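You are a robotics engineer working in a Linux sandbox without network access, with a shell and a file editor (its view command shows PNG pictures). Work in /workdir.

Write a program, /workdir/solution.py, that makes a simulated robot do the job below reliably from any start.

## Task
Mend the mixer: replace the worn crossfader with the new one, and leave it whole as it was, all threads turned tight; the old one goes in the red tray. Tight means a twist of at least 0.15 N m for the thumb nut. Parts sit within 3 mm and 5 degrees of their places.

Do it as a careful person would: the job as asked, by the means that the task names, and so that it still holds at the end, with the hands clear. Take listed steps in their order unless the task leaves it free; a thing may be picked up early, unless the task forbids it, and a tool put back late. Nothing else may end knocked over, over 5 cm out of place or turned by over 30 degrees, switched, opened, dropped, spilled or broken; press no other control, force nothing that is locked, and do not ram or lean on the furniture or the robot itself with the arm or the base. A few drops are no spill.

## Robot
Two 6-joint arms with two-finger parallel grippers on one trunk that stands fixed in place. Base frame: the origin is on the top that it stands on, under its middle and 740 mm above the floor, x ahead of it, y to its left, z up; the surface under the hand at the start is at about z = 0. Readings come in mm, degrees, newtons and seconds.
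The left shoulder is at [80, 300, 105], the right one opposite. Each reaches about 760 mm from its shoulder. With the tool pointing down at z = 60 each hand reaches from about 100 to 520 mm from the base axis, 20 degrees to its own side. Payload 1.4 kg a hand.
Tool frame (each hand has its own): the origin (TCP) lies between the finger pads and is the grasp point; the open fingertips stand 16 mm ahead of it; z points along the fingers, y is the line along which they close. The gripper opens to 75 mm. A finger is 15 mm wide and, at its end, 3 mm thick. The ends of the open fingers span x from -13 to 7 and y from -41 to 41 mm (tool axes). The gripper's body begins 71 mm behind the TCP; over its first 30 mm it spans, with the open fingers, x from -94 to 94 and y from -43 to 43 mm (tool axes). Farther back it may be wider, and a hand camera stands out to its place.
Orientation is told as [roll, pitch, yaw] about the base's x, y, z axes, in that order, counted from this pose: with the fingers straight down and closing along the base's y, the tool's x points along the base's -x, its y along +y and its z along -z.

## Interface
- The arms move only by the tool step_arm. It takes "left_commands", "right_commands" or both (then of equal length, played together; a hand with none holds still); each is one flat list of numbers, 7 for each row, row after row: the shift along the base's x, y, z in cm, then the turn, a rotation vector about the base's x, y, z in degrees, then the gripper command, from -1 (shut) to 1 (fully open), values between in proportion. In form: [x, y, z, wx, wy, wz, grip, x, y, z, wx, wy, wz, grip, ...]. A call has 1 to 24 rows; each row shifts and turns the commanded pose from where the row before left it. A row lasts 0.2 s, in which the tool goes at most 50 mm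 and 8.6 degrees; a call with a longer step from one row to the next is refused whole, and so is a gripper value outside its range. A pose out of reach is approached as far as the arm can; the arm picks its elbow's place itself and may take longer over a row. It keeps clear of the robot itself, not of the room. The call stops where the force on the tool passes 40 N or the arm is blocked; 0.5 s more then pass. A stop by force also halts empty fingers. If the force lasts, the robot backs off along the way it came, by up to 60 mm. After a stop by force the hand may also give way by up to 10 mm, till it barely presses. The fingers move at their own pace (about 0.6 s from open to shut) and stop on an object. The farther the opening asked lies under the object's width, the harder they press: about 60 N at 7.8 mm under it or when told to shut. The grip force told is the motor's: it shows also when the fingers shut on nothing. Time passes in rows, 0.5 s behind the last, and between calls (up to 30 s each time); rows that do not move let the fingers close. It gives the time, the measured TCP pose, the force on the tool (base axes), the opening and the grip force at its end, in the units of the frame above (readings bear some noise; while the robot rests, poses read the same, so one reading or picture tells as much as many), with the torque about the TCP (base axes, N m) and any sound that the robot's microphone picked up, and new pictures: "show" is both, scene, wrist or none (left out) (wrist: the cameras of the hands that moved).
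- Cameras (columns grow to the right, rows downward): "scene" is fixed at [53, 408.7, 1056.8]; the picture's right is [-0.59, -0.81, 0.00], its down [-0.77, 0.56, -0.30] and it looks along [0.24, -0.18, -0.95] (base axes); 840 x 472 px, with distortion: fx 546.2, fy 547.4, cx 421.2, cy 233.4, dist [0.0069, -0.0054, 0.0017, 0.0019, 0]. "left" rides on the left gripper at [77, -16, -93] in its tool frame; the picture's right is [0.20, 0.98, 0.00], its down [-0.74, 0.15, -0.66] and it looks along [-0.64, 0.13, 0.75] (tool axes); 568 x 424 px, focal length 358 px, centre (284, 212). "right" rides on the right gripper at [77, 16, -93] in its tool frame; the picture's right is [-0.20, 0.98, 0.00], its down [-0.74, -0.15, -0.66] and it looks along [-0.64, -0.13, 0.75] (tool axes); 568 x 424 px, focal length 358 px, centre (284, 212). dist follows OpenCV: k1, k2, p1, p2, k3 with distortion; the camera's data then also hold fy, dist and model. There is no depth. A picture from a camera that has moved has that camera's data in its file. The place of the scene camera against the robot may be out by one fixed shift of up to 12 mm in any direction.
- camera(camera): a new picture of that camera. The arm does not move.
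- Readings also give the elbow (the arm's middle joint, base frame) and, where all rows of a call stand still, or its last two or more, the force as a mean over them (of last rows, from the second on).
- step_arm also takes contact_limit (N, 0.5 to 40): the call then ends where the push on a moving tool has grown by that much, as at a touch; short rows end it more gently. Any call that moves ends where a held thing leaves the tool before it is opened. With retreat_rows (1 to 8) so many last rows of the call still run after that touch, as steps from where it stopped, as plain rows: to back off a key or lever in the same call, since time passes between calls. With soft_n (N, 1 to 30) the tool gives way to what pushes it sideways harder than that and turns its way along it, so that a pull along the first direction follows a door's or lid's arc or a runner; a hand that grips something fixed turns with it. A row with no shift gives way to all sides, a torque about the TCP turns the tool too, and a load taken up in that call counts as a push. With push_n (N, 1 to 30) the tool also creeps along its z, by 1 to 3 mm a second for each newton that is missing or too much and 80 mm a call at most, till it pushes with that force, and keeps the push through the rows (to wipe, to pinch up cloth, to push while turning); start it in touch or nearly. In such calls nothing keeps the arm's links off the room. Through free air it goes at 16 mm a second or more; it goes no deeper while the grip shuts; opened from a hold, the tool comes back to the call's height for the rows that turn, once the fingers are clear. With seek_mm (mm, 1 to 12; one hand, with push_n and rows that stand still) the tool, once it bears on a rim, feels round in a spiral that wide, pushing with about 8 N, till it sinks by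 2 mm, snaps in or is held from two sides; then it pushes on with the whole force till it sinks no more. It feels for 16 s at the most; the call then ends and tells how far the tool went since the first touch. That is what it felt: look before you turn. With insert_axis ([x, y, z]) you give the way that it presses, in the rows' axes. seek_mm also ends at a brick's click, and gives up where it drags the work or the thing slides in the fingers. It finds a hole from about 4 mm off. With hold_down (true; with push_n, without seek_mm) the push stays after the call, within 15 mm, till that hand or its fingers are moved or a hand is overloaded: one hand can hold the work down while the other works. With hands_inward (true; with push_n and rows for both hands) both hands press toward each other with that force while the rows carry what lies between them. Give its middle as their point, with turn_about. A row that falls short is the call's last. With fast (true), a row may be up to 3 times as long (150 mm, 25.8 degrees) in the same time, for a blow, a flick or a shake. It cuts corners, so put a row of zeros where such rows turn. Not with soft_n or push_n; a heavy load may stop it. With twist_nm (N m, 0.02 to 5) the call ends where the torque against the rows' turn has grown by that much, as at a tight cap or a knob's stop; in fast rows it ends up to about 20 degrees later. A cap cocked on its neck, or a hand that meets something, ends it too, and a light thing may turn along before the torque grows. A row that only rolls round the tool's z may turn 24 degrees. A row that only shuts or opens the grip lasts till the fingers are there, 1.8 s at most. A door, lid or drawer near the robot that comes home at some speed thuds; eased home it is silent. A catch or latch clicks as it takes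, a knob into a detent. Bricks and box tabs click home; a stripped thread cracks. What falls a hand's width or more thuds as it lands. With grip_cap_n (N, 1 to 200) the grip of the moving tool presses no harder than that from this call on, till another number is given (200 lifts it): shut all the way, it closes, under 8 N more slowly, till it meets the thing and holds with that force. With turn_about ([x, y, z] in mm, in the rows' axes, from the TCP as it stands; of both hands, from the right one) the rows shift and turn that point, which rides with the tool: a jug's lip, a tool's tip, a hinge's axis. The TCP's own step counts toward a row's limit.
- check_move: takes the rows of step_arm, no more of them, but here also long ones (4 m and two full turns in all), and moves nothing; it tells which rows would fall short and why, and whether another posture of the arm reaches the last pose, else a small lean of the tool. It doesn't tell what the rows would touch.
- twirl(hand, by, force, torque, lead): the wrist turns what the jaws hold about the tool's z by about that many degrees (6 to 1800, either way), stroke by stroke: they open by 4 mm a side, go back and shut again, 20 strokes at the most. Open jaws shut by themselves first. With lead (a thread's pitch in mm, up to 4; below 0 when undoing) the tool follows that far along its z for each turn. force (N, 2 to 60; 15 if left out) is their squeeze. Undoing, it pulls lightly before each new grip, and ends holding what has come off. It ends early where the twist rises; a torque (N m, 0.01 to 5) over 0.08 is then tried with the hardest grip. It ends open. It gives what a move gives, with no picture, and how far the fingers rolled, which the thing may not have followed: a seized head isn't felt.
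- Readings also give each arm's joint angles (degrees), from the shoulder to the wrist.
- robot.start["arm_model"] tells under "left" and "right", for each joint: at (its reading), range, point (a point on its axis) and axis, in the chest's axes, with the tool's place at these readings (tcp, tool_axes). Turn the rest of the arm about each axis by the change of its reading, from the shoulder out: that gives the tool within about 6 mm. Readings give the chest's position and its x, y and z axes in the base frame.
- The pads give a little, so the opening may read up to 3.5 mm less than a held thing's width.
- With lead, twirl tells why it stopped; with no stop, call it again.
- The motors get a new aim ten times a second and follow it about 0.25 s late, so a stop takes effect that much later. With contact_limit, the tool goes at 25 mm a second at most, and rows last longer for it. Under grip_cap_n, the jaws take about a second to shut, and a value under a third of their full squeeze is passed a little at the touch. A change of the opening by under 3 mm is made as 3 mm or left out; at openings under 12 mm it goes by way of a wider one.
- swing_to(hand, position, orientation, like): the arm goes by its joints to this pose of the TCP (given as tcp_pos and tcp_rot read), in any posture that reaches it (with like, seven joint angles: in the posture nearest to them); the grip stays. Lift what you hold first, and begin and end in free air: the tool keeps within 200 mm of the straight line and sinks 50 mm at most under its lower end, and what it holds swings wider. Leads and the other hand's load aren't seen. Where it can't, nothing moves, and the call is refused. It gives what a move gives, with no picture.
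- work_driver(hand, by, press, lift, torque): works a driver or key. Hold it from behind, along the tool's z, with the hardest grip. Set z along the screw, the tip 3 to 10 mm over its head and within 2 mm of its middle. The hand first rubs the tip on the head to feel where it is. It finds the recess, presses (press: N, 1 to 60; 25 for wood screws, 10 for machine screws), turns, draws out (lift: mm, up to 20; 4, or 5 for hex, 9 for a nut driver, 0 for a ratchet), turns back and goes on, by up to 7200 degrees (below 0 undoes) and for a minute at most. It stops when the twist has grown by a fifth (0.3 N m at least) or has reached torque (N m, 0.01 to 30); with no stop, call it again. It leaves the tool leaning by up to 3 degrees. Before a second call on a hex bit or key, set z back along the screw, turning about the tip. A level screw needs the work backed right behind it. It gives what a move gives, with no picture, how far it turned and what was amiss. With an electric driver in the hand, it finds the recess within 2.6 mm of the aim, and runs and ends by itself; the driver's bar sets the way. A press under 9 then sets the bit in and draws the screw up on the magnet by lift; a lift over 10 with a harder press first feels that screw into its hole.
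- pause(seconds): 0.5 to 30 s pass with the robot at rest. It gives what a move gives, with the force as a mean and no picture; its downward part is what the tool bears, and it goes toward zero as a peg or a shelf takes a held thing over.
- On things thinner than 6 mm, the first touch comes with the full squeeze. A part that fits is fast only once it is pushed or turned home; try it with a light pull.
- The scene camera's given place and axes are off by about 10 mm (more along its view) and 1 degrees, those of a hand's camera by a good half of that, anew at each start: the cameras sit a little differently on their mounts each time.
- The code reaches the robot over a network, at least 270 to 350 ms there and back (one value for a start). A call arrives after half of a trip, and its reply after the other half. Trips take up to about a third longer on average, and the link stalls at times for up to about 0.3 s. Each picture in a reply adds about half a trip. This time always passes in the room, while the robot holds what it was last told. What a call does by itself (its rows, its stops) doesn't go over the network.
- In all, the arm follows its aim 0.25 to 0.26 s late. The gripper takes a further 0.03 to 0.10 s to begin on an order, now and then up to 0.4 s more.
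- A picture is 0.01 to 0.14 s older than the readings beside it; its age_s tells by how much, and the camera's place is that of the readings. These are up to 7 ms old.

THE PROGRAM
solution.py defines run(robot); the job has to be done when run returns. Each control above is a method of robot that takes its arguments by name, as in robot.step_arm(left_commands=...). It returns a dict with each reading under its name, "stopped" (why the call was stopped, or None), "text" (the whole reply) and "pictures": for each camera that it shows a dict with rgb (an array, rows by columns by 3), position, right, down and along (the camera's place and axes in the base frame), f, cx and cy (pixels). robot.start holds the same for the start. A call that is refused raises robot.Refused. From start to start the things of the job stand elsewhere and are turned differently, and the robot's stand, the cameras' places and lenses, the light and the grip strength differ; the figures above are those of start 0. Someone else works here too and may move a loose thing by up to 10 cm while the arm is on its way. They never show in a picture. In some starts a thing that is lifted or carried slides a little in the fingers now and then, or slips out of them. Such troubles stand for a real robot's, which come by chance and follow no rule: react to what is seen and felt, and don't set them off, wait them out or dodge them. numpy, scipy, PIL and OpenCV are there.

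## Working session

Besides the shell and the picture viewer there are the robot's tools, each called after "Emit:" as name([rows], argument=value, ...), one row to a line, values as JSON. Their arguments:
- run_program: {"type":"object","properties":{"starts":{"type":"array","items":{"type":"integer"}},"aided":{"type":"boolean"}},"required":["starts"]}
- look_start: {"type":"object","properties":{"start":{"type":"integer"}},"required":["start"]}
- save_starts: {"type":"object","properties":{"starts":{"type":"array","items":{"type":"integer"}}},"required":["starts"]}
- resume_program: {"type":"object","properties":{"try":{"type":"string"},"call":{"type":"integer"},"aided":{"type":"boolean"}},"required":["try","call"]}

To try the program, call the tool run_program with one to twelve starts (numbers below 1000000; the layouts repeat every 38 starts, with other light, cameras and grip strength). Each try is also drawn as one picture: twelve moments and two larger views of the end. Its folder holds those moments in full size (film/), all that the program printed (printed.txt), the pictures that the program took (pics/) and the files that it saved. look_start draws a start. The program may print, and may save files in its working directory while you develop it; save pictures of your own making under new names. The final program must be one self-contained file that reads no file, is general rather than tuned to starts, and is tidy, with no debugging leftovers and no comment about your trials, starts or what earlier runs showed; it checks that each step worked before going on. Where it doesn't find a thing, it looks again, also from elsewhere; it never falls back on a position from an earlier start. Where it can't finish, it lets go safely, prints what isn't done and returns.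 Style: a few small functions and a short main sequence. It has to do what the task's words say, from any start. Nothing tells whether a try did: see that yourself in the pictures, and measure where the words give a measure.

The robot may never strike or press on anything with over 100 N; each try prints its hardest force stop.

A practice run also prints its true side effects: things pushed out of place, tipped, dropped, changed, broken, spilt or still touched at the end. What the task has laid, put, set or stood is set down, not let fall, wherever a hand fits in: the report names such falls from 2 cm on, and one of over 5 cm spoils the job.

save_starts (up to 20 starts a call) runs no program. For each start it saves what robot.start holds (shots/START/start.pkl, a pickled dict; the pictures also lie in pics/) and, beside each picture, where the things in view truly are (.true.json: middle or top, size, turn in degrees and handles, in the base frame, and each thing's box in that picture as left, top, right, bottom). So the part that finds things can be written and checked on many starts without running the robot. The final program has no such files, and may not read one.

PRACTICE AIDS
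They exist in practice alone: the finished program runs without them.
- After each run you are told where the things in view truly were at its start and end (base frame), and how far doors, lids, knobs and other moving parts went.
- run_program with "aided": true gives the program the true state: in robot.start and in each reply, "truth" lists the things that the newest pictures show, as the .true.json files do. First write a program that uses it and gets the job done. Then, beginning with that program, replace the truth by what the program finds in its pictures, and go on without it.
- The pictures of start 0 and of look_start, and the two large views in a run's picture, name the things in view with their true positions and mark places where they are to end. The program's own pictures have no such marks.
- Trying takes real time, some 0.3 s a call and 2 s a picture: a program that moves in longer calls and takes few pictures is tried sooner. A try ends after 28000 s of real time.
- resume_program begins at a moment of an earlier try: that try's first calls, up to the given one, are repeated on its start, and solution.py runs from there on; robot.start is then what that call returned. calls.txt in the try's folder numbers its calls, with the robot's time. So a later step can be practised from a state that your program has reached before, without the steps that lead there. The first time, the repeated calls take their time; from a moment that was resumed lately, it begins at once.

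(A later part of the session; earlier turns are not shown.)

View /workdir/tmp/m0.jpg

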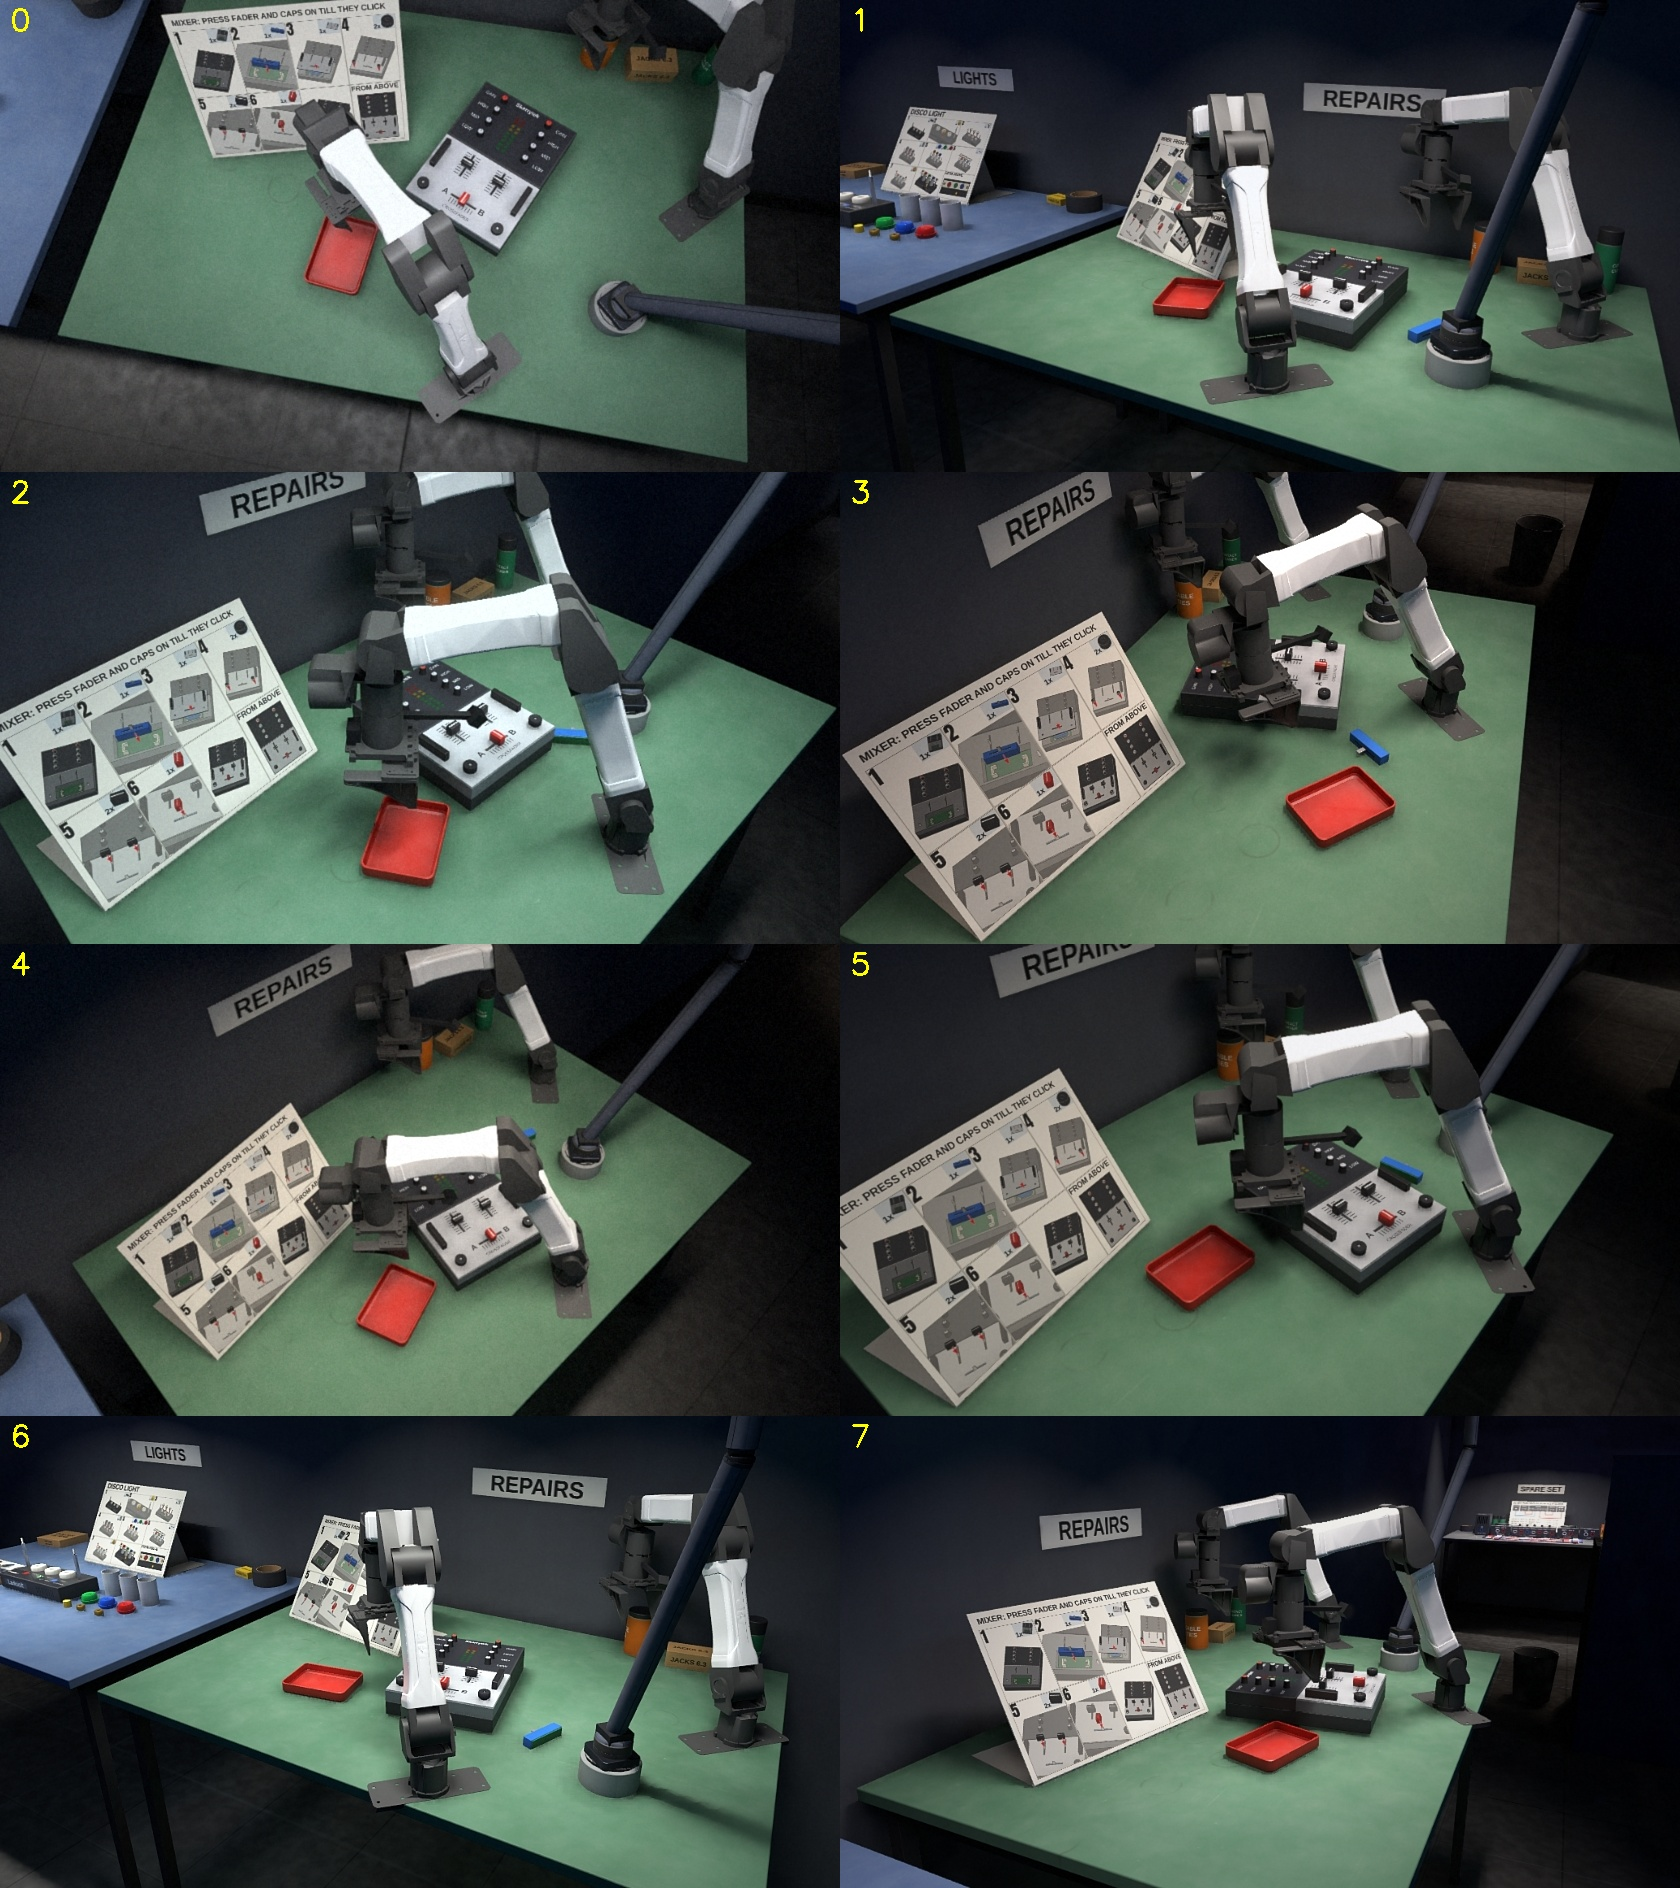

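View /workdir/tmp/m8.jpg

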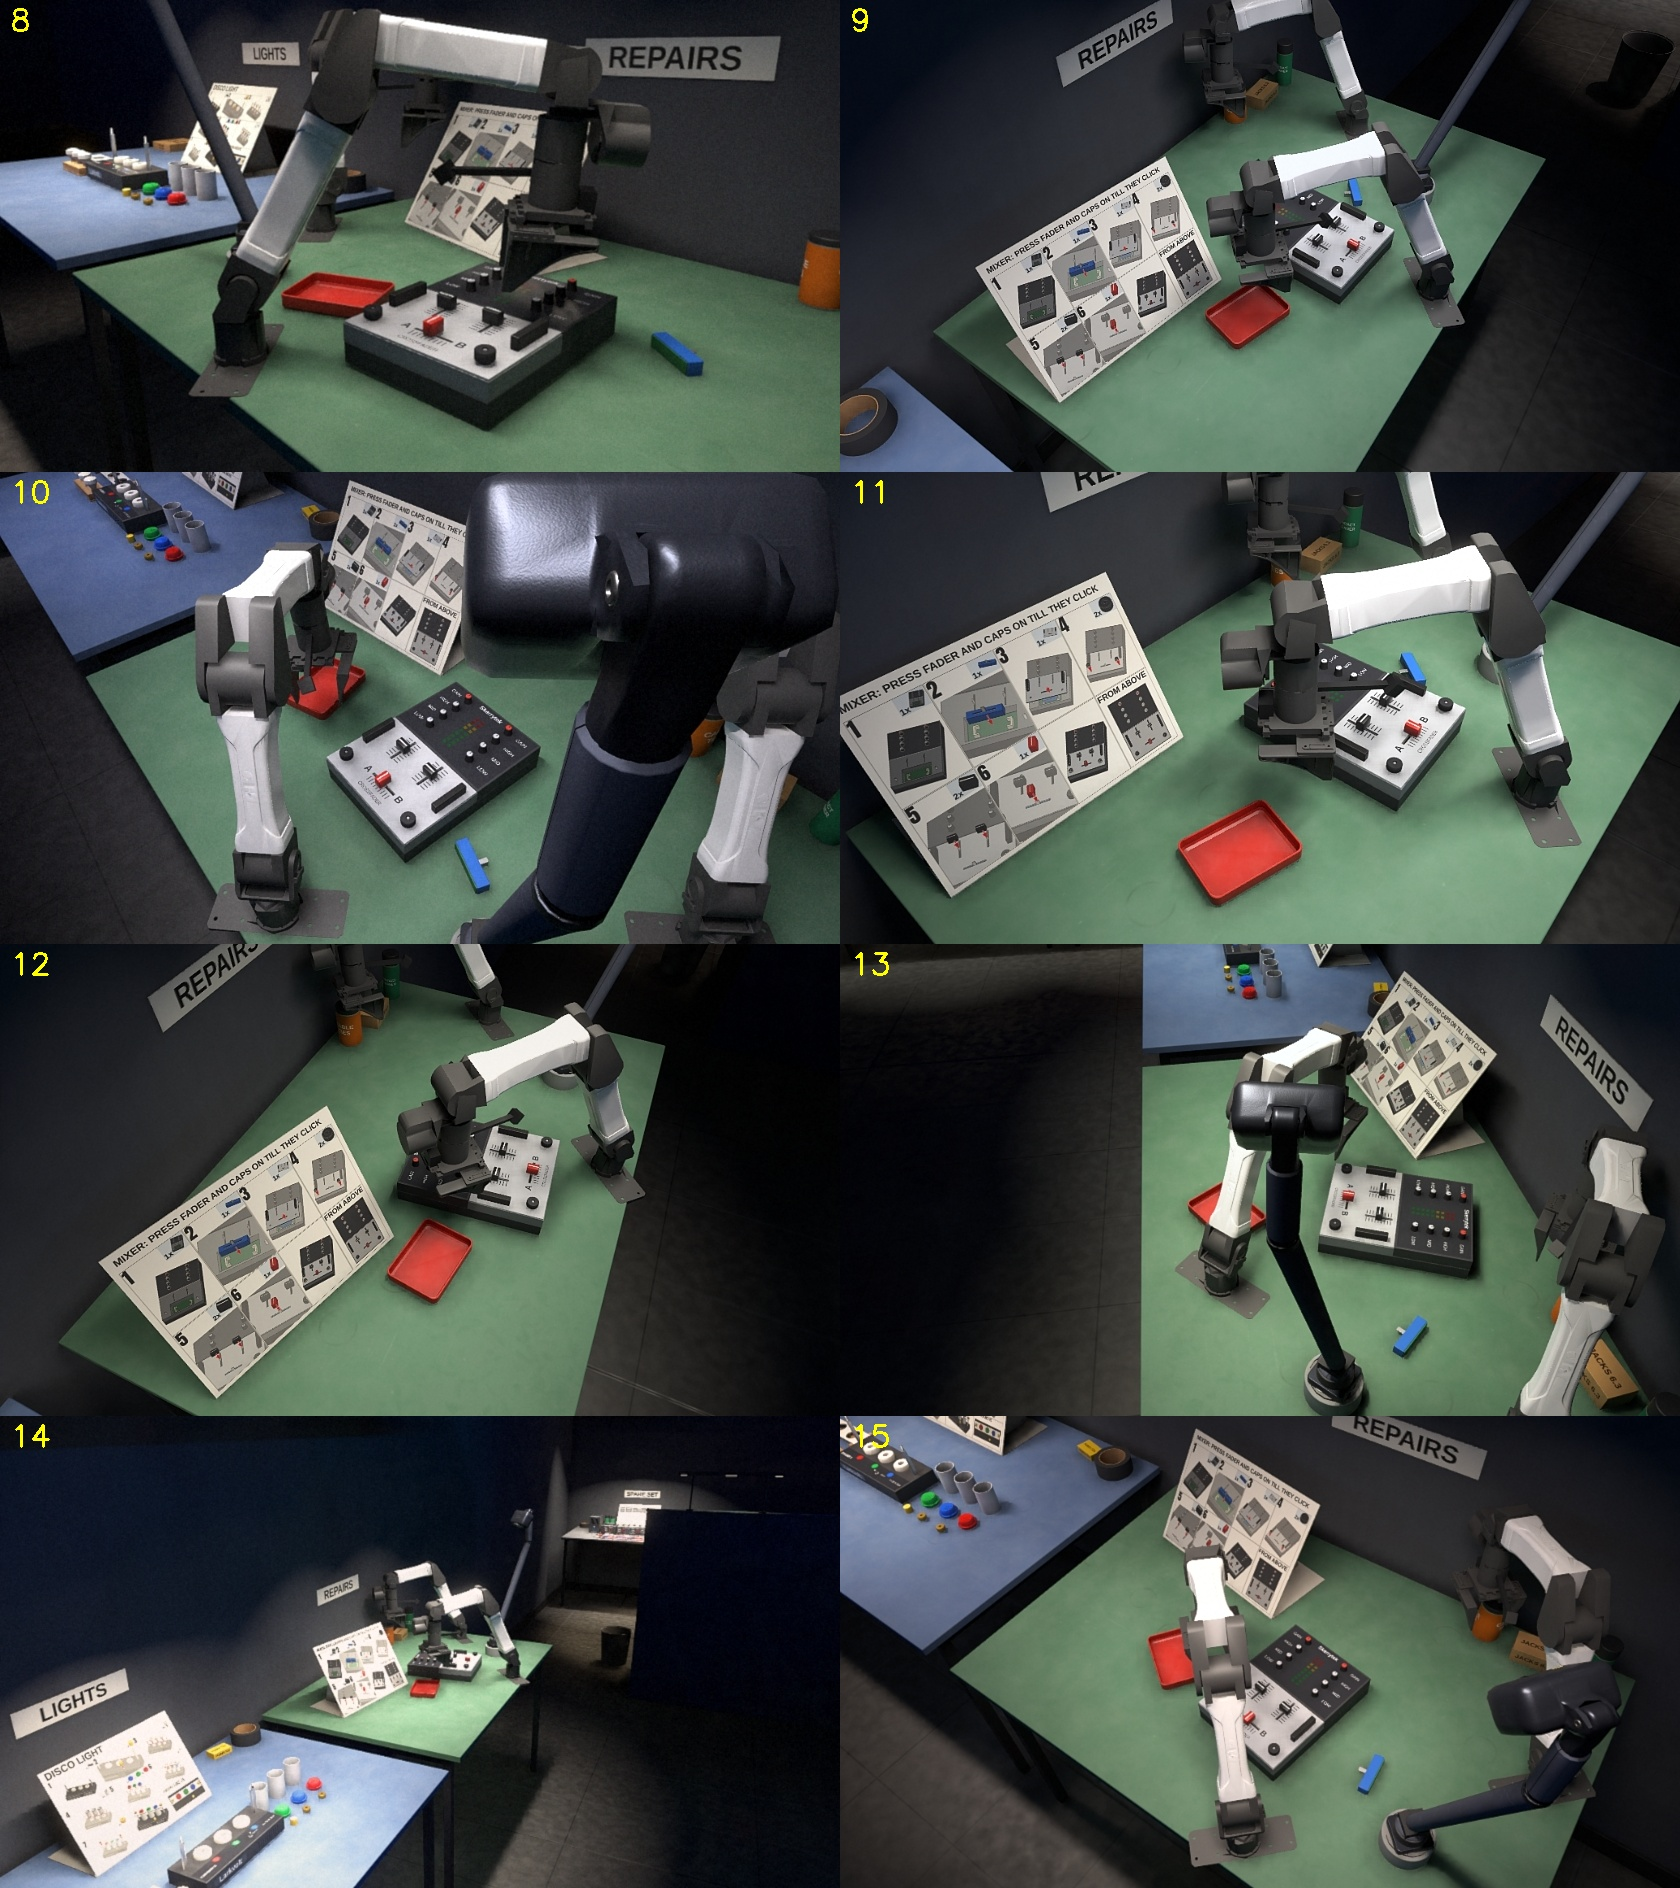

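```bash
cd /workdir; cat > tmp/a.py <<'E'
import pickle, numpy as np, cv2, json, sys
def sc(i): return pickle.load(open(f'shots/{i}/start.pkl','rb'))['pictures']['scene']['rgb'][:,:,::-1].copy()
a=sc(11)[90:430,0:360]
cv2.imwrite('tmp/leaf.png',cv2.resize(a,None,fx=3.5,fy=3.5,interpolation=cv2.INTER_CUBIC))
for i in range(38):
    th={}
    for c in ['scene','left','right']:
        for t in json.load(open(f'shots/{i}/pics/000_{c}.true.json'))['things']:
            th.setdefault(t['name'],t)
    t=th.get('new crossfader')
    if t and i<12: print(i,{k:v for k,v in t.items() if k not in('box','name')})
    if i<3: print(list(th))
E
python3 tmp/a.py
```

```text
['scratch mixer', 'face plate', 'thumb nut', 'black fader cap', 'red fader cap', 'worn crossfader', 'scrap tray', 'cable tie tub', 'red tray', 'jack packet', 'contact cleaner tin', 'leaflet']
1 {'centre': [125.0, -33.0, 10.0], 'size': [84.0, 20.0, 38.0], 'yaw': -70.0, 'tilt': 90, 'foot_top_z': [0.0, 20.0]}
['scratch mixer', 'face plate', 'new crossfader', 'black fader cap', 'thumb nut', 'red fader cap', 'scrap tray', 'red tray', 'cable tie tub', 'jack packet', 'leaflet', 'contact cleaner tin']
2 {'centre': [100.0, 58.0, 10.0], 'size': [84.0, 20.0, 38.0], 'yaw': -4.0, 'tilt': 90, 'foot_top_z': [0.0, 20.0]}
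['scratch mixer', 'face plate', 'new crossfader', 'thumb nut', 'black fader cap', 'red fader cap', 'worn crossfader', 'scrap tray', 'red tray', 'cable tie tub', 'jack packet', 'leaflet', 'contact cleaner tin']
3 {'centre': [262.0, 354.0, 10.0], 'size': [84.0, 20.0, 38.0], 'yaw': 100.0, 'tilt': 90, 'foot_top_z': [0.0, 20.0]}
4 {'centre': [143.0, -74.0, 10.0], 'size': [84.0, 20.0, 38.0], 'yaw': 29.0, 'tilt': 90, 'foot_top_z': [0.0, 20.0]}
5 {'centre': [150.0, 78.0, 10.0], 'size': [84.0, 20.0, 38.0], 'yaw': -45.0, 'tilt': 90, 'foot_top_z': [0.0, 20.0]}
6 {'centre': [152.0, 56.0, 10.0], 'size': [84.0, 20.0, 38.0], 'yaw': 112.0, 'tilt': 90, 'foot_top_z': [0.0, 20.0]}
8 {'centre': [625.0, -299.0, 10.0], 'size': [84.0, 20.0, 38.0], 'yaw': 101.0, 'tilt': 90, 'foot_top_z': [0.0, 20.0]}
9 {'centre': [149.0, -31.0, 10.0], 'size': [84.0, 20.0, 38.0], 'yaw': 84.0, 'tilt': 90, 'foot_top_z': [0.0, 20.0]}
10 {'centre': [149.0, 12.0, 10.0], 'size': [84.0, 20.0, 38.0], 'yaw': 25.0, 'tilt': 90, 'foot_top_z': [0.0, 20.0]}
11 {'centre': [186.0, -1.0, 10.0], 'size': [84.0, 20.0, 38.0], 'yaw': 95.0, 'tilt': 90, 'foot_top_z': [0.0, 20.0]}
```

View /workdir/tmp/leaf.png

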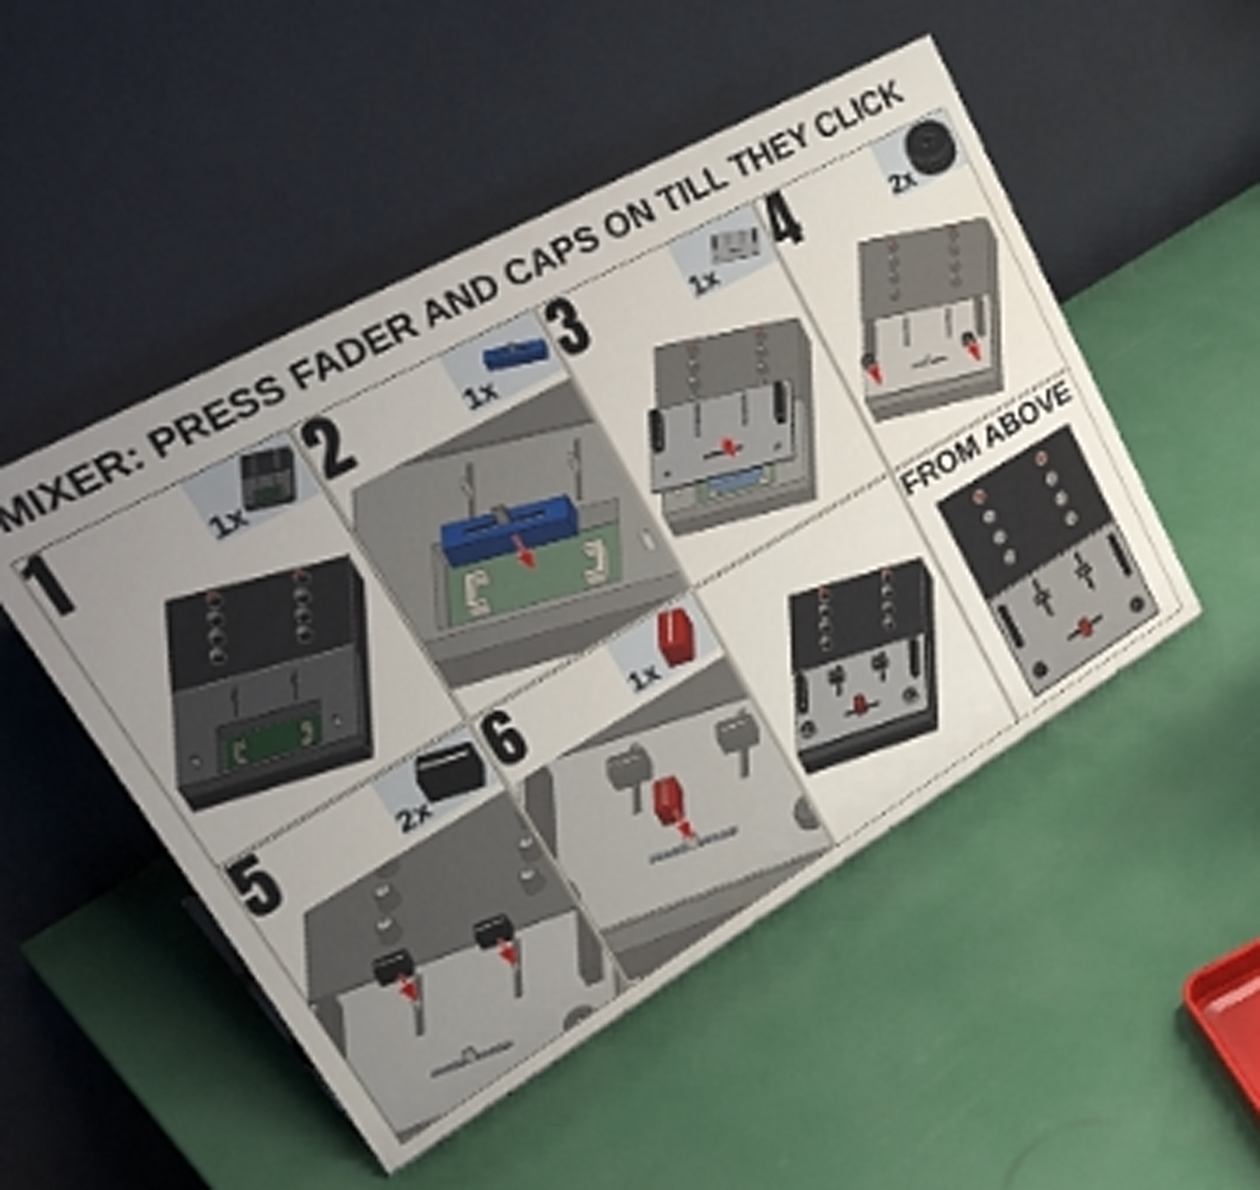

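```bash
cd /workdir; mkdir -p dev; cat > dev/base.py <<'E'
import numpy as np, cv2, pickle, time
from scipy.spatial.transform import Rotation as Rot
R0=np.diag([-1.,1,-1])
def rpy(r): return Rot.from_euler('xyz',r,degrees=True).as_matrix()@R0
def Rz(a): return Rot.from_euler('z',a,degrees=True).as_matrix()
def Ry(a): return Rot.from_euler('y',a,degrees=True).as_matrix()
def Rx(a): return Rot.from_euler('x',a,degrees=True).as_matrix()
def rv(R): return Rot.from_matrix(R).as_rotvec(degrees=True)
LOG=[]
class Arm:
    def __init__(s,robot,side):
        s.r=robot; s.side=side; s.last=robot.start; s.grip=s.last[side+'_finger_gap']/37.5-1
        s.grip=min(1,s.grip)
    @property
    def p(s): return np.array(s.last[s.side+'_tcp_pos'])
    @property
    def R(s): return rpy(s.last[s.side+'_tcp_rot'])
    def rows(s,rows,tag='',**kw):
        s.last=s.r.step_arm(**{s.side+'_commands':[float(v) for r in rows for v in r]},**kw)
        L=s.last; k=s.side
        print(tag,'t',L['time'],L[k+'_tcp_pos'],L[k+'_tcp_rot'],'F',L[k+'_ft_force'],'T',L[k+'_torque'],'gap',L[k+'_finger_gap'],L[k+'_grasp_force'],'stop',L['stopped'],L.get('sound',''))
        LOG.append((tag,rows,kw,L))
        return L
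    def by(s,d=(0,0,0),w=(0,0,0),grip=None,mm=40,deg=8,tag='',n=1,**kw):
        if grip is not None: s.grip=grip
        d=np.array(d,float); w=np.array(w,float)
        n=int(max(n,np.ceil(np.linalg.norm(d)/mm),np.ceil(np.linalg.norm(w)/deg)))
        return s.rows([[*(d/n/10),*(w/n),s.grip]]*n,tag,**kw)
    def to(s,p,R,**kw):
        return s.by(np.array(p)-s.p,rv(R@s.R.T),**kw)
def save(): pickle.dump(LOG,open('log.pkl','wb'))
E
cat > dev/e1.py <<'E'
def run(robot):
    a=Arm(robot,'left')
    M=np.array([370,19,0.]); RM=Rz(-159)
    def m(x,y,z): return M+RM@np.array([x,y,z])
    a.by((0,0,0),tag='zero')
    print(a.last['text'])
    a.by((0,0,100),tag='up',show='wrist')
    print(a.last.keys())
    for g in (0.3,-0.4,-1,1):
        a.by(grip=g,tag='g',show='wrist')
    a.to(m(0,-120,220),Rz(-69)@Ry(25)@R0,tag='over',show='both')
    a.to(m(0,-110,150),Rz(-69)@Ry(25)@R0,tag='over2',show='wrist')
    a.to(m(0,-108,130),Rz(-69)@R0,tag='over3',show='wrist')
    a.to(m(0,-108,105),Rz(-69)@R0,tag='over4',show='wrist')
    for i in range(6): a.by((1,0,0),tag='x+1')
    for i in range(6): a.by((-1,0,0),tag='x-1')
    for i in range(6): a.by((0,1,0),tag='y+1')
    for i in range(6): a.by((0,-1,0),tag='y-1')
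    for i in range(6): a.by((0,0,1),tag='z+1')
    for i in range(6): a.by((0,0,-1),tag='z-1')
    a.to(m(0,-108,130),Rz(21)@R0,tag='over5',show='both')
    save()
E
cat dev/base.py dev/e1.py > solution.py
```

```text
(no output)
```

Emit:
run_program(starts=[0], aided=true)

```text
start 0: the program ran to its end; ended at 57 s after 47 calls; force stops 0; side effects: none; picture: runs/004_start0/film.png
truly, at the start (base frame, mm): scratch mixer middle [370.0, 19.0, 38.0], turned -159.0 degrees; face plate middle [343.0, 90.0, 69.0], turned -159.0 degrees; thumb nut middle [407.0, 163.0, 69.0], turned -159.0 degrees; black fader cap middle [390.0, 68.0, 72.0], turned -159.0 degrees; thumb nut middle [247.0, 104.0, 69.0], turned -159.0 degrees; black fader cap middle [323.0, 42.0, 72.0], turned -159.0 degrees; red fader cap middle [332.0, 120.0, 72.0], turned -159.0 degrees; worn crossfader middle [332.0, 120.0, 54.0], turned -159.0 degrees; scrap tray top [396.0, 368.0, 4.0], turned -51.0 degrees; cable tie tub middle [460.0, -346.0, 56.0], turned -135.0 degrees; red tray middle [396.0, 368.0, 13.0], turned -51.0 degrees; jack packet middle [368.0, -424.0, 20.0], turned -128.0 degrees; contact cleaner tin middle [283.0, -509.0, 70.0], turned -135.0 degrees; leaflet middle [716.0, 250.0, 133.0], turned -120.0 degrees
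truly, at the end (base frame, mm): scratch mixer middle [370.0, 19.0, 38.0], turned -159.0 degrees; face plate middle [343.0, 90.0, 69.0], turned -159.0 degrees; new crossfader middle [262.0, 275.0, 10.0], turned 133.0 degrees; thumb nut middle [407.0, 163.0, 69.0], turned -159.0 degrees; black fader cap middle [390.0, 68.0, 72.0], turned -159.0 degrees; black fader cap middle [323.0, 42.0, 72.0], turned -159.0 degrees; red fader cap middle [332.0, 120.0, 72.0], turned -159.0 degrees; worn crossfader middle [332.0, 120.0, 54.0], turned -159.0 degrees; scrap tray top [396.0, 368.0, 4.0], turned -51.0 degrees; cable tie tub middle [460.0, -346.0, 56.0], turned -135.0 degrees; jack packet middle [368.0, -424.0, 20.0], turned -128.0 degrees; contact cleaner tin middle [283.0, -509.0, 70.0], turned -135.0 degrees; red tray middle [396.0, 368.0, 13.0], turned -51.0 degrees; leaflet middle [716.0, 250.0, 133.0], turned -120.0 degrees
1.1, 0.0] T [0.0, -0.02, 0.01] gap 75.0 0.1 stop None 
y+1 t 33.0 [329.6, 122.9, 103.8] [0.0, 0.4, -69.5] F [0.7, -0.7, 0.1] T [0.02, 0.01, -0.02] gap 75.0 0.0 stop None 
y+1 t 34.1 [330.5, 123.8, 103.8] [0.0, 0.4, -69.5] F [0.8, -0.9, 0.2] T [0.02, 0.03, 0.0] gap 75.0 0.1 stop None 
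y-1 t 35.2 [330.5, 123.8, 103.8] [0.0, 0.4, -69.5] F [0.8, -1.4, 1.0] T [0.01, -0.05, 0.0] gap 75.0 0.1 stop None 
y-1 t 36.2 [329.7, 122.8, 103.7] [0.0, 0.4, -69.6] F [1.0, -0.1, 0.3] T [0.01, 0.07, 0.0] gap 75.0 0.1 stop None 
y-1 t 37.3 [330.0, 122.7, 103.6] [0.1, 0.4, -69.6] F [-0.9, 0.4, 0.3] T [0.03, 0.03, -0.03] gap 75.0 0.1 stop None 
y-1 t 38.3 [330.5, 122.2, 104.3] [0.1, 0.3, -69.6] F [-1.3, 1.4, -0.4] T [-0.01, -0.01, -0.03] gap 75.0 0.1 stop None 
y-1 t 39.4 [330.7, 121.5, 104.6] [0.2, 0.2, -69.6] F [0.9, -0.3, 0.8] T [0.03, 0.03, 0.01] gap 75.0 0.0 stop None 
y-1 t 40.5 [331.1, 120.1, 104.9] [0.2, 0.1, -69.6] F [-0.7, 0.1, -0.3] T [0.02, 0.02, 0.0] gap 75.0 0.1 stop None 
z+1 t 41.5 [330.7, 120.5, 105.1] [0.2, 0.2, -69.6] F [-1.6, 1.4, -1.3] T [0.0, -0.03, 0.01] gap 75.0 0.1 stop None 
z+1 t 42.6 [331.3, 119.8, 106.5] [0.3, 0.0, -69.6] F [1.0, -0.6, 0.2] T [0.04, 0.02, -0.02] gap 75.0 0.1 stop None 
z+1 t 43.6 [331.0, 120.1, 106.9] [0.2, 0.1, -69.6] F [-1.2, 0.8, -1.0] T [0.0, 0.01, -0.01] gap 75.0 0.1 stop None 
z+1 t 44.7 [330.8, 120.2, 107.0] [0.2, 0.2, -69.6] F [-0.4, 1.1, -0.7] T [-0.01, -0.02, -0.03] gap 75.0 0.0 stop None 
z+1 t 45.7 [330.5, 120.1, 107.7] [0.2, 0.2, -69.6] F [-0.1, 0.4, -1.9] T [0.0, -0.04, -0.04] gap 75.0 0.0 stop None 
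z+1 t 46.8 [330.6, 120.3, 108.6] [0.2, 0.2, -69.6] F [-0.6, 0.7, -0.8] T [0.02, -0.03, -0.02] gap 75.0 0.2 stop None 
z-1 t 47.9 [331.2, 119.6, 109.2] [0.2, 0.1, -69.6] F [-0.6, 1.2, -1.0] T [-0.02, 0.02, 0.0] gap 75.0 0.1 stop None 
z-1 t 48.9 [331.2, 119.5, 109.2] [0.3, 0.0, -69.7] F [-0.3, 1.1, -0.2] T [-0.02, -0.03, -0.02] gap 75.0 0.0 stop None 
z-1 t 50.0 [331.2, 119.4, 109.1] [0.3, 0.0, -69.7] F [-0.3, 0.1, -0.5] T [-0.01, 0.01, 0.03] gap 75.0 0.1 stop None 
z-1 t 51.0 [331.4, 119.2, 108.9] [0.3, 0.0, -69.7] F [0.1, 0.4, 0.1] T [-0.01, 0.01, -0.04] gap 75.0 0.0 stop None 
z-1 t 52.1 [330.9, 118.2, 107.7] [0.3, -0.1, -69.7] F [-0.8, -0.1, 1.8] T [0.01, 0.03, -0.01] gap 75.0 0.1 stop None 
z-1 t 53.1 [331.5, 118.5, 106.4] [0.3, -0.1, -69.6] F [1.4, 0.0, 0.5] T [0.01, 0.06, 0.01] gap 75.0 0.1 stop None 
over5 t 56.4 [332.6, 119.0, 126.8] [-0.2, 0.1, 20.6] F [-1.3, 1.0, -0.3] T [0.02, 0.0, -0.05] gap 75.0 0.0 stop None
```

```bash
cd /workdir/runs/004_start0; ls . pics; head -48 printed.txt | cut -c1-400
```

```text
.:
calls.txt
film
film.png
log.pkl
pics
printed.txt
solution.py

pics:
000_left.json
000_left.png
000_right.json
000_right.png
000_scene.json
000_scene.png
002_left.json
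002_left.png
003_left.json
003_left.png
004_left.json
004_left.png
006_left.json
006_left.png
007_left.json
007_left.png
008_left.json
008_left.png
008_scene.json
008_scene.png
009_left.json
009_left.png
010_left.json
010_left.png
011_left.json
011_left.png
056_left.json
056_left.png
056_scene.json
056_scene.png
zero t 0.9 [396.5, 296.6, 116.2] [-0.3, 0.9, 0.0] F [-0.4, -0.4, 0.7] T [0.01, 0.01, -0.02] gap 75.0 0.1 stop None 
time: 0.9
left_tcp_pos: [396.5, 296.6, 116.2]
left_tcp_rot: [-0.3, 0.9, 0.0]
left_ft_force: [-0.4, -0.4, 0.7]
left_mean force: [-0.01, 0.15, -0.1]
left_torque: [0.01, 0.01, -0.02]
left_finger_gap: 75.0
left_grasp_force: 0.1
left_joint angles: [0.4, 25.1, 0.0, 75.9, 79.8, 89.7, 0.4]
left_elbow: [192.0, 299.0, 344.0]
right_tcp_pos: [396.9, -296.2, 121.7]
right_tcp_rot: [0.3, 1.5, 0.0]
right_ft_force: [0.6, 0.3, -0.3]
right_mean force: [0.12, -0.13, 0.14]
right_torque: [-0.02, 0.01, 0.01]
right_finger_gap: 75.0
right_grasp_force: 0.0
right_joint angles: [0.4, 26.0, 0.0, 73.6, 81.9, 89.7, 0.4]
right_elbow: [196.0, -298.9, 341.9]
left joints allow a turn about the tool's z of: [120.0, -120.0]
chest position: [0.2, 0.0, 104.9]
chest axes: [[1.0, 0.0, 0.0], [0.0, 1.0, 0.0], [0.0, 0.0, 1.0]]
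up t 2.2 [395.1, 296.7, 151.2] [-0.3, 0.5, 0.0] F [-2.3, -0.9, -0.8] T [-0.01, -0.04, 0.01] gap 75.0 0.1 stop None 
dict_keys(['stopped', 'text', 'time', 'left_tcp_pos', 'left_tcp_rot', 'left_ft_force', 'left_torque', 'left_finger_gap', 'left_grasp_force', 'left_joint angles', 'left_elbow', 'left hand out of reach, approached as far as the arm can', 'right_tcp_pos', 'right_tcp_rot', 'right_ft_force', 'right_torque', 'right_finger_gap', 'right_grasp_force', 'right_joint angles', 'right_elbow', "left joints allow
g t 3.6 [395.5, 296.7, 151.2] [-0.3, 0.4, 0.0] F [-0.6, -0.2, 0.1] T [-0.01, -0.01, 0.03] gap 49.0 0.0 stop None 
g t 5.1 [395.6, 296.5, 151.0] [-0.3, 0.4, 0.0] F [1.0, 0.7, 0.9] T [0.02, -0.02, 0.05] gap 23.0 0.1 stop None 
g t 6.5 [395.3, 296.5, 151.2] [-0.2, 0.5, 0.0] F [1.0, 0.5, 1.7] T [0.01, 0.06, 0.02] gap 0.0 45.9 stop None 
g t 8.2 [395.3, 297.0, 150.9] [-0.2, 0.5, 0.0] F [0.7, 0.1, 0.3] T [-0.04, 0.04, 0.02] gap 75.0 0.1 stop None 
over t 9.4 [394.6, 295.8, 150.4] [-0.2, 0.7, -0.5] F [0.5, -0.5, -0.2] T [0.0, 0.0, 0.0] gap 75.0 0.1 stop None 
over2 t 10.8 [391.7, 286.4, 147.5] [0.2, 1.5, -3.6] F [1.2, 0.3, 0.5] T [-0.02, 0.04, 0.01] gap 75.0 0.0 stop None 
over3 t 13.7 [330.7, 120.6, 131.2] [0.3, -0.1, -69.1] F [-2.0, 1.7, -1.0] T [-0.02, 0.02, 0.02] gap 75.0 0.1 stop None 
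over4 t 14.9 [331.8, 118.8, 106.7] [0.3, -0.1, -69.4] F [1.5, -0.5, 1.5] T [0.03, 0.06, 0.0] gap 75.0 0.0 stop None 
x+1 t 16.1 [332.3, 118.6, 106.0] [0.3, 0.0, -69.4] F [1.1, -0.4, 0.8] T [0.0, 0.03, 0.0] gap 75.0 0.1 stop None 
x+1 t 17.2 [332.4, 119.0, 105.9] [0.2, 0.1, -69.4] F [-0.4, 0.8, -0.2] T [0.01, 0.0, 0.03] gap 75.0 0.1 stop None 
x+1 t 18.3 [332.7, 119.6, 105.9] [0.2, 0.1, -69.4] F [-0.4, 0.8, 0.4] T [0.0, 0.0, 0.0] gap 75.0 0.1 stop None 
x+1 t 19.3 [333.7, 119.2, 105.3] [0.2, 0.1, -69.5] F [-1.5, 0.8, -0.3] T [-0.02, 0.0, 0.01] gap 75.0 0.1 stop None 
x+1 t 20.4 [334.5, 118.8, 105.5] [0.2, 0.1, -69.5] F [-1.9, 0.8, -0.8] T [-0.01, 0.0, 0.05] gap 75.0 0.1 stop None 
x+1 t 21.4 [334.6, 118.8, 105.5] [0.3, 0.1, -69.5] F [-1.1, 0.9, -1.7] T [0.02, -0.02, 0.05] gap 75.0 0.0 stop None 
x-1 t 22.5 [334.7, 118.8, 105.5] [0.3, 0.1, -69.5] F [-1.0, 0.3, -0.6] T [0.0, -0.01, 0.03] gap 75.0 0.1 stop None 
x-1 t 23.5 [334.5, 118.5, 105.5] [0.3, 0.0, -69.5] F [-0.8, -0.3, 0.3] T [-0.01, 0.04, 0.01] gap 75.0 0.1 stop None 
x-1 t 24.6 [334.0, 118.6, 104.9] [0.2, 0.2, -69.5] F [0.4, -0.8, 1.8] T [0.0, 0.01, 0.0] gap 75.0 0.1 stop None 
x-1 t 25.7 [332.9, 118.5, 104.8] [0.1, 0.2, -69.6] F [1.2, -0.4, 1.2] T [0.0, -0.02, -0.01] gap 75.0 0.1 stop None 
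x-1 t 26.7 [332.5, 118.9, 104.0] [0.1, 0.3, -69.6] F [2.3, -0.4, 0.4] T [0.06, 0.01, -0.02] gap 75.0 0.0 stop None 
x-1 t 27.8 [331.0, 119.7, 103.9] [0.0, 0.4, -69.6] F [1.2, -0.9, 0.6] T [0.0, 0.0, -0.02] gap 75.0 0.1 stop None 
y+1 t 28.8 [330.5, 120.4, 103.2] [0.0, 0.4, -69.6] F [1.6, -0.7, -0.5] T [-0.01, 0.03, -0.01] gap 75.0 0.1 stop None 
y+1 t 29.9 [330.5, 120.6, 103.2] [0.0, 0.4, -69.5] F [0.8, -0.7, 0.0] T [0.01, 0.02, -0.04] gap 75.0 0.0 stop None 
y+1 t 30.9 [330.1, 121.7, 103.4] [0.0, 0.4, -69.5] F [0.7, -1.1, 0.4] T [0.02, -0.01, 0.02] gap 75.0 0.0 stop None 
```

```bash
cd /workdir; cat > tmp/mo.py <<'E'
import sys, cv2, numpy as np
# usage: mo.py out scale cols files...
out=sys.argv[1]; sc=float(sys.argv[2]); cols=int(sys.argv[3]); fs=sys.argv[4:]
ims=[]
for f in fs:
    im=cv2.imread(f); im=cv2.resize(im,(int(568*sc),int(424*sc)),interpolation=cv2.INTER_CUBIC if sc>1 else cv2.INTER_AREA)
    cv2.putText(im,f.split('/')[-1][:-4],(4,14),0,.5,(0,255,255),1); ims.append(im)
while len(ims)%cols: ims.append(ims[0]*0)
cv2.imwrite(out,np.vstack([np.hstack(ims[k:k+cols]) for k in range(0,len(ims),cols)]))
E
P=runs/004_start0/pics; python3 tmp/mo.py tmp/o.png 1 3 $P/00{2,3,4,6}_left.png $P/010_left.png $P/011_left.png $P/056_left.png $P/009_left.png; sed -n 25p runs/004_start0/printed.txt;  sed -n 26p runs/004_start0/printed.txt
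```

```text
dict_keys(['stopped', 'text', 'time', 'left_tcp_pos', 'left_tcp_rot', 'left_ft_force', 'left_torque', 'left_finger_gap', 'left_grasp_force', 'left_joint angles', 'left_elbow', 'left hand out of reach, approached as far as the arm can', 'right_tcp_pos', 'right_tcp_rot', 'right_ft_force', 'right_torque', 'right_finger_gap', 'right_grasp_force', 'right_joint angles', 'right_elbow', "left joints allow a turn about the tool's z of", 'chest position', 'chest axes', 'truth', 'pictures'])
g t 3.6 [395.5, 296.7, 151.2] [-0.3, 0.4, 0.0] F [-0.6, -0.2, 0.1] T [-0.01, -0.01, 0.03] gap 49.0 0.0 stop None 
```

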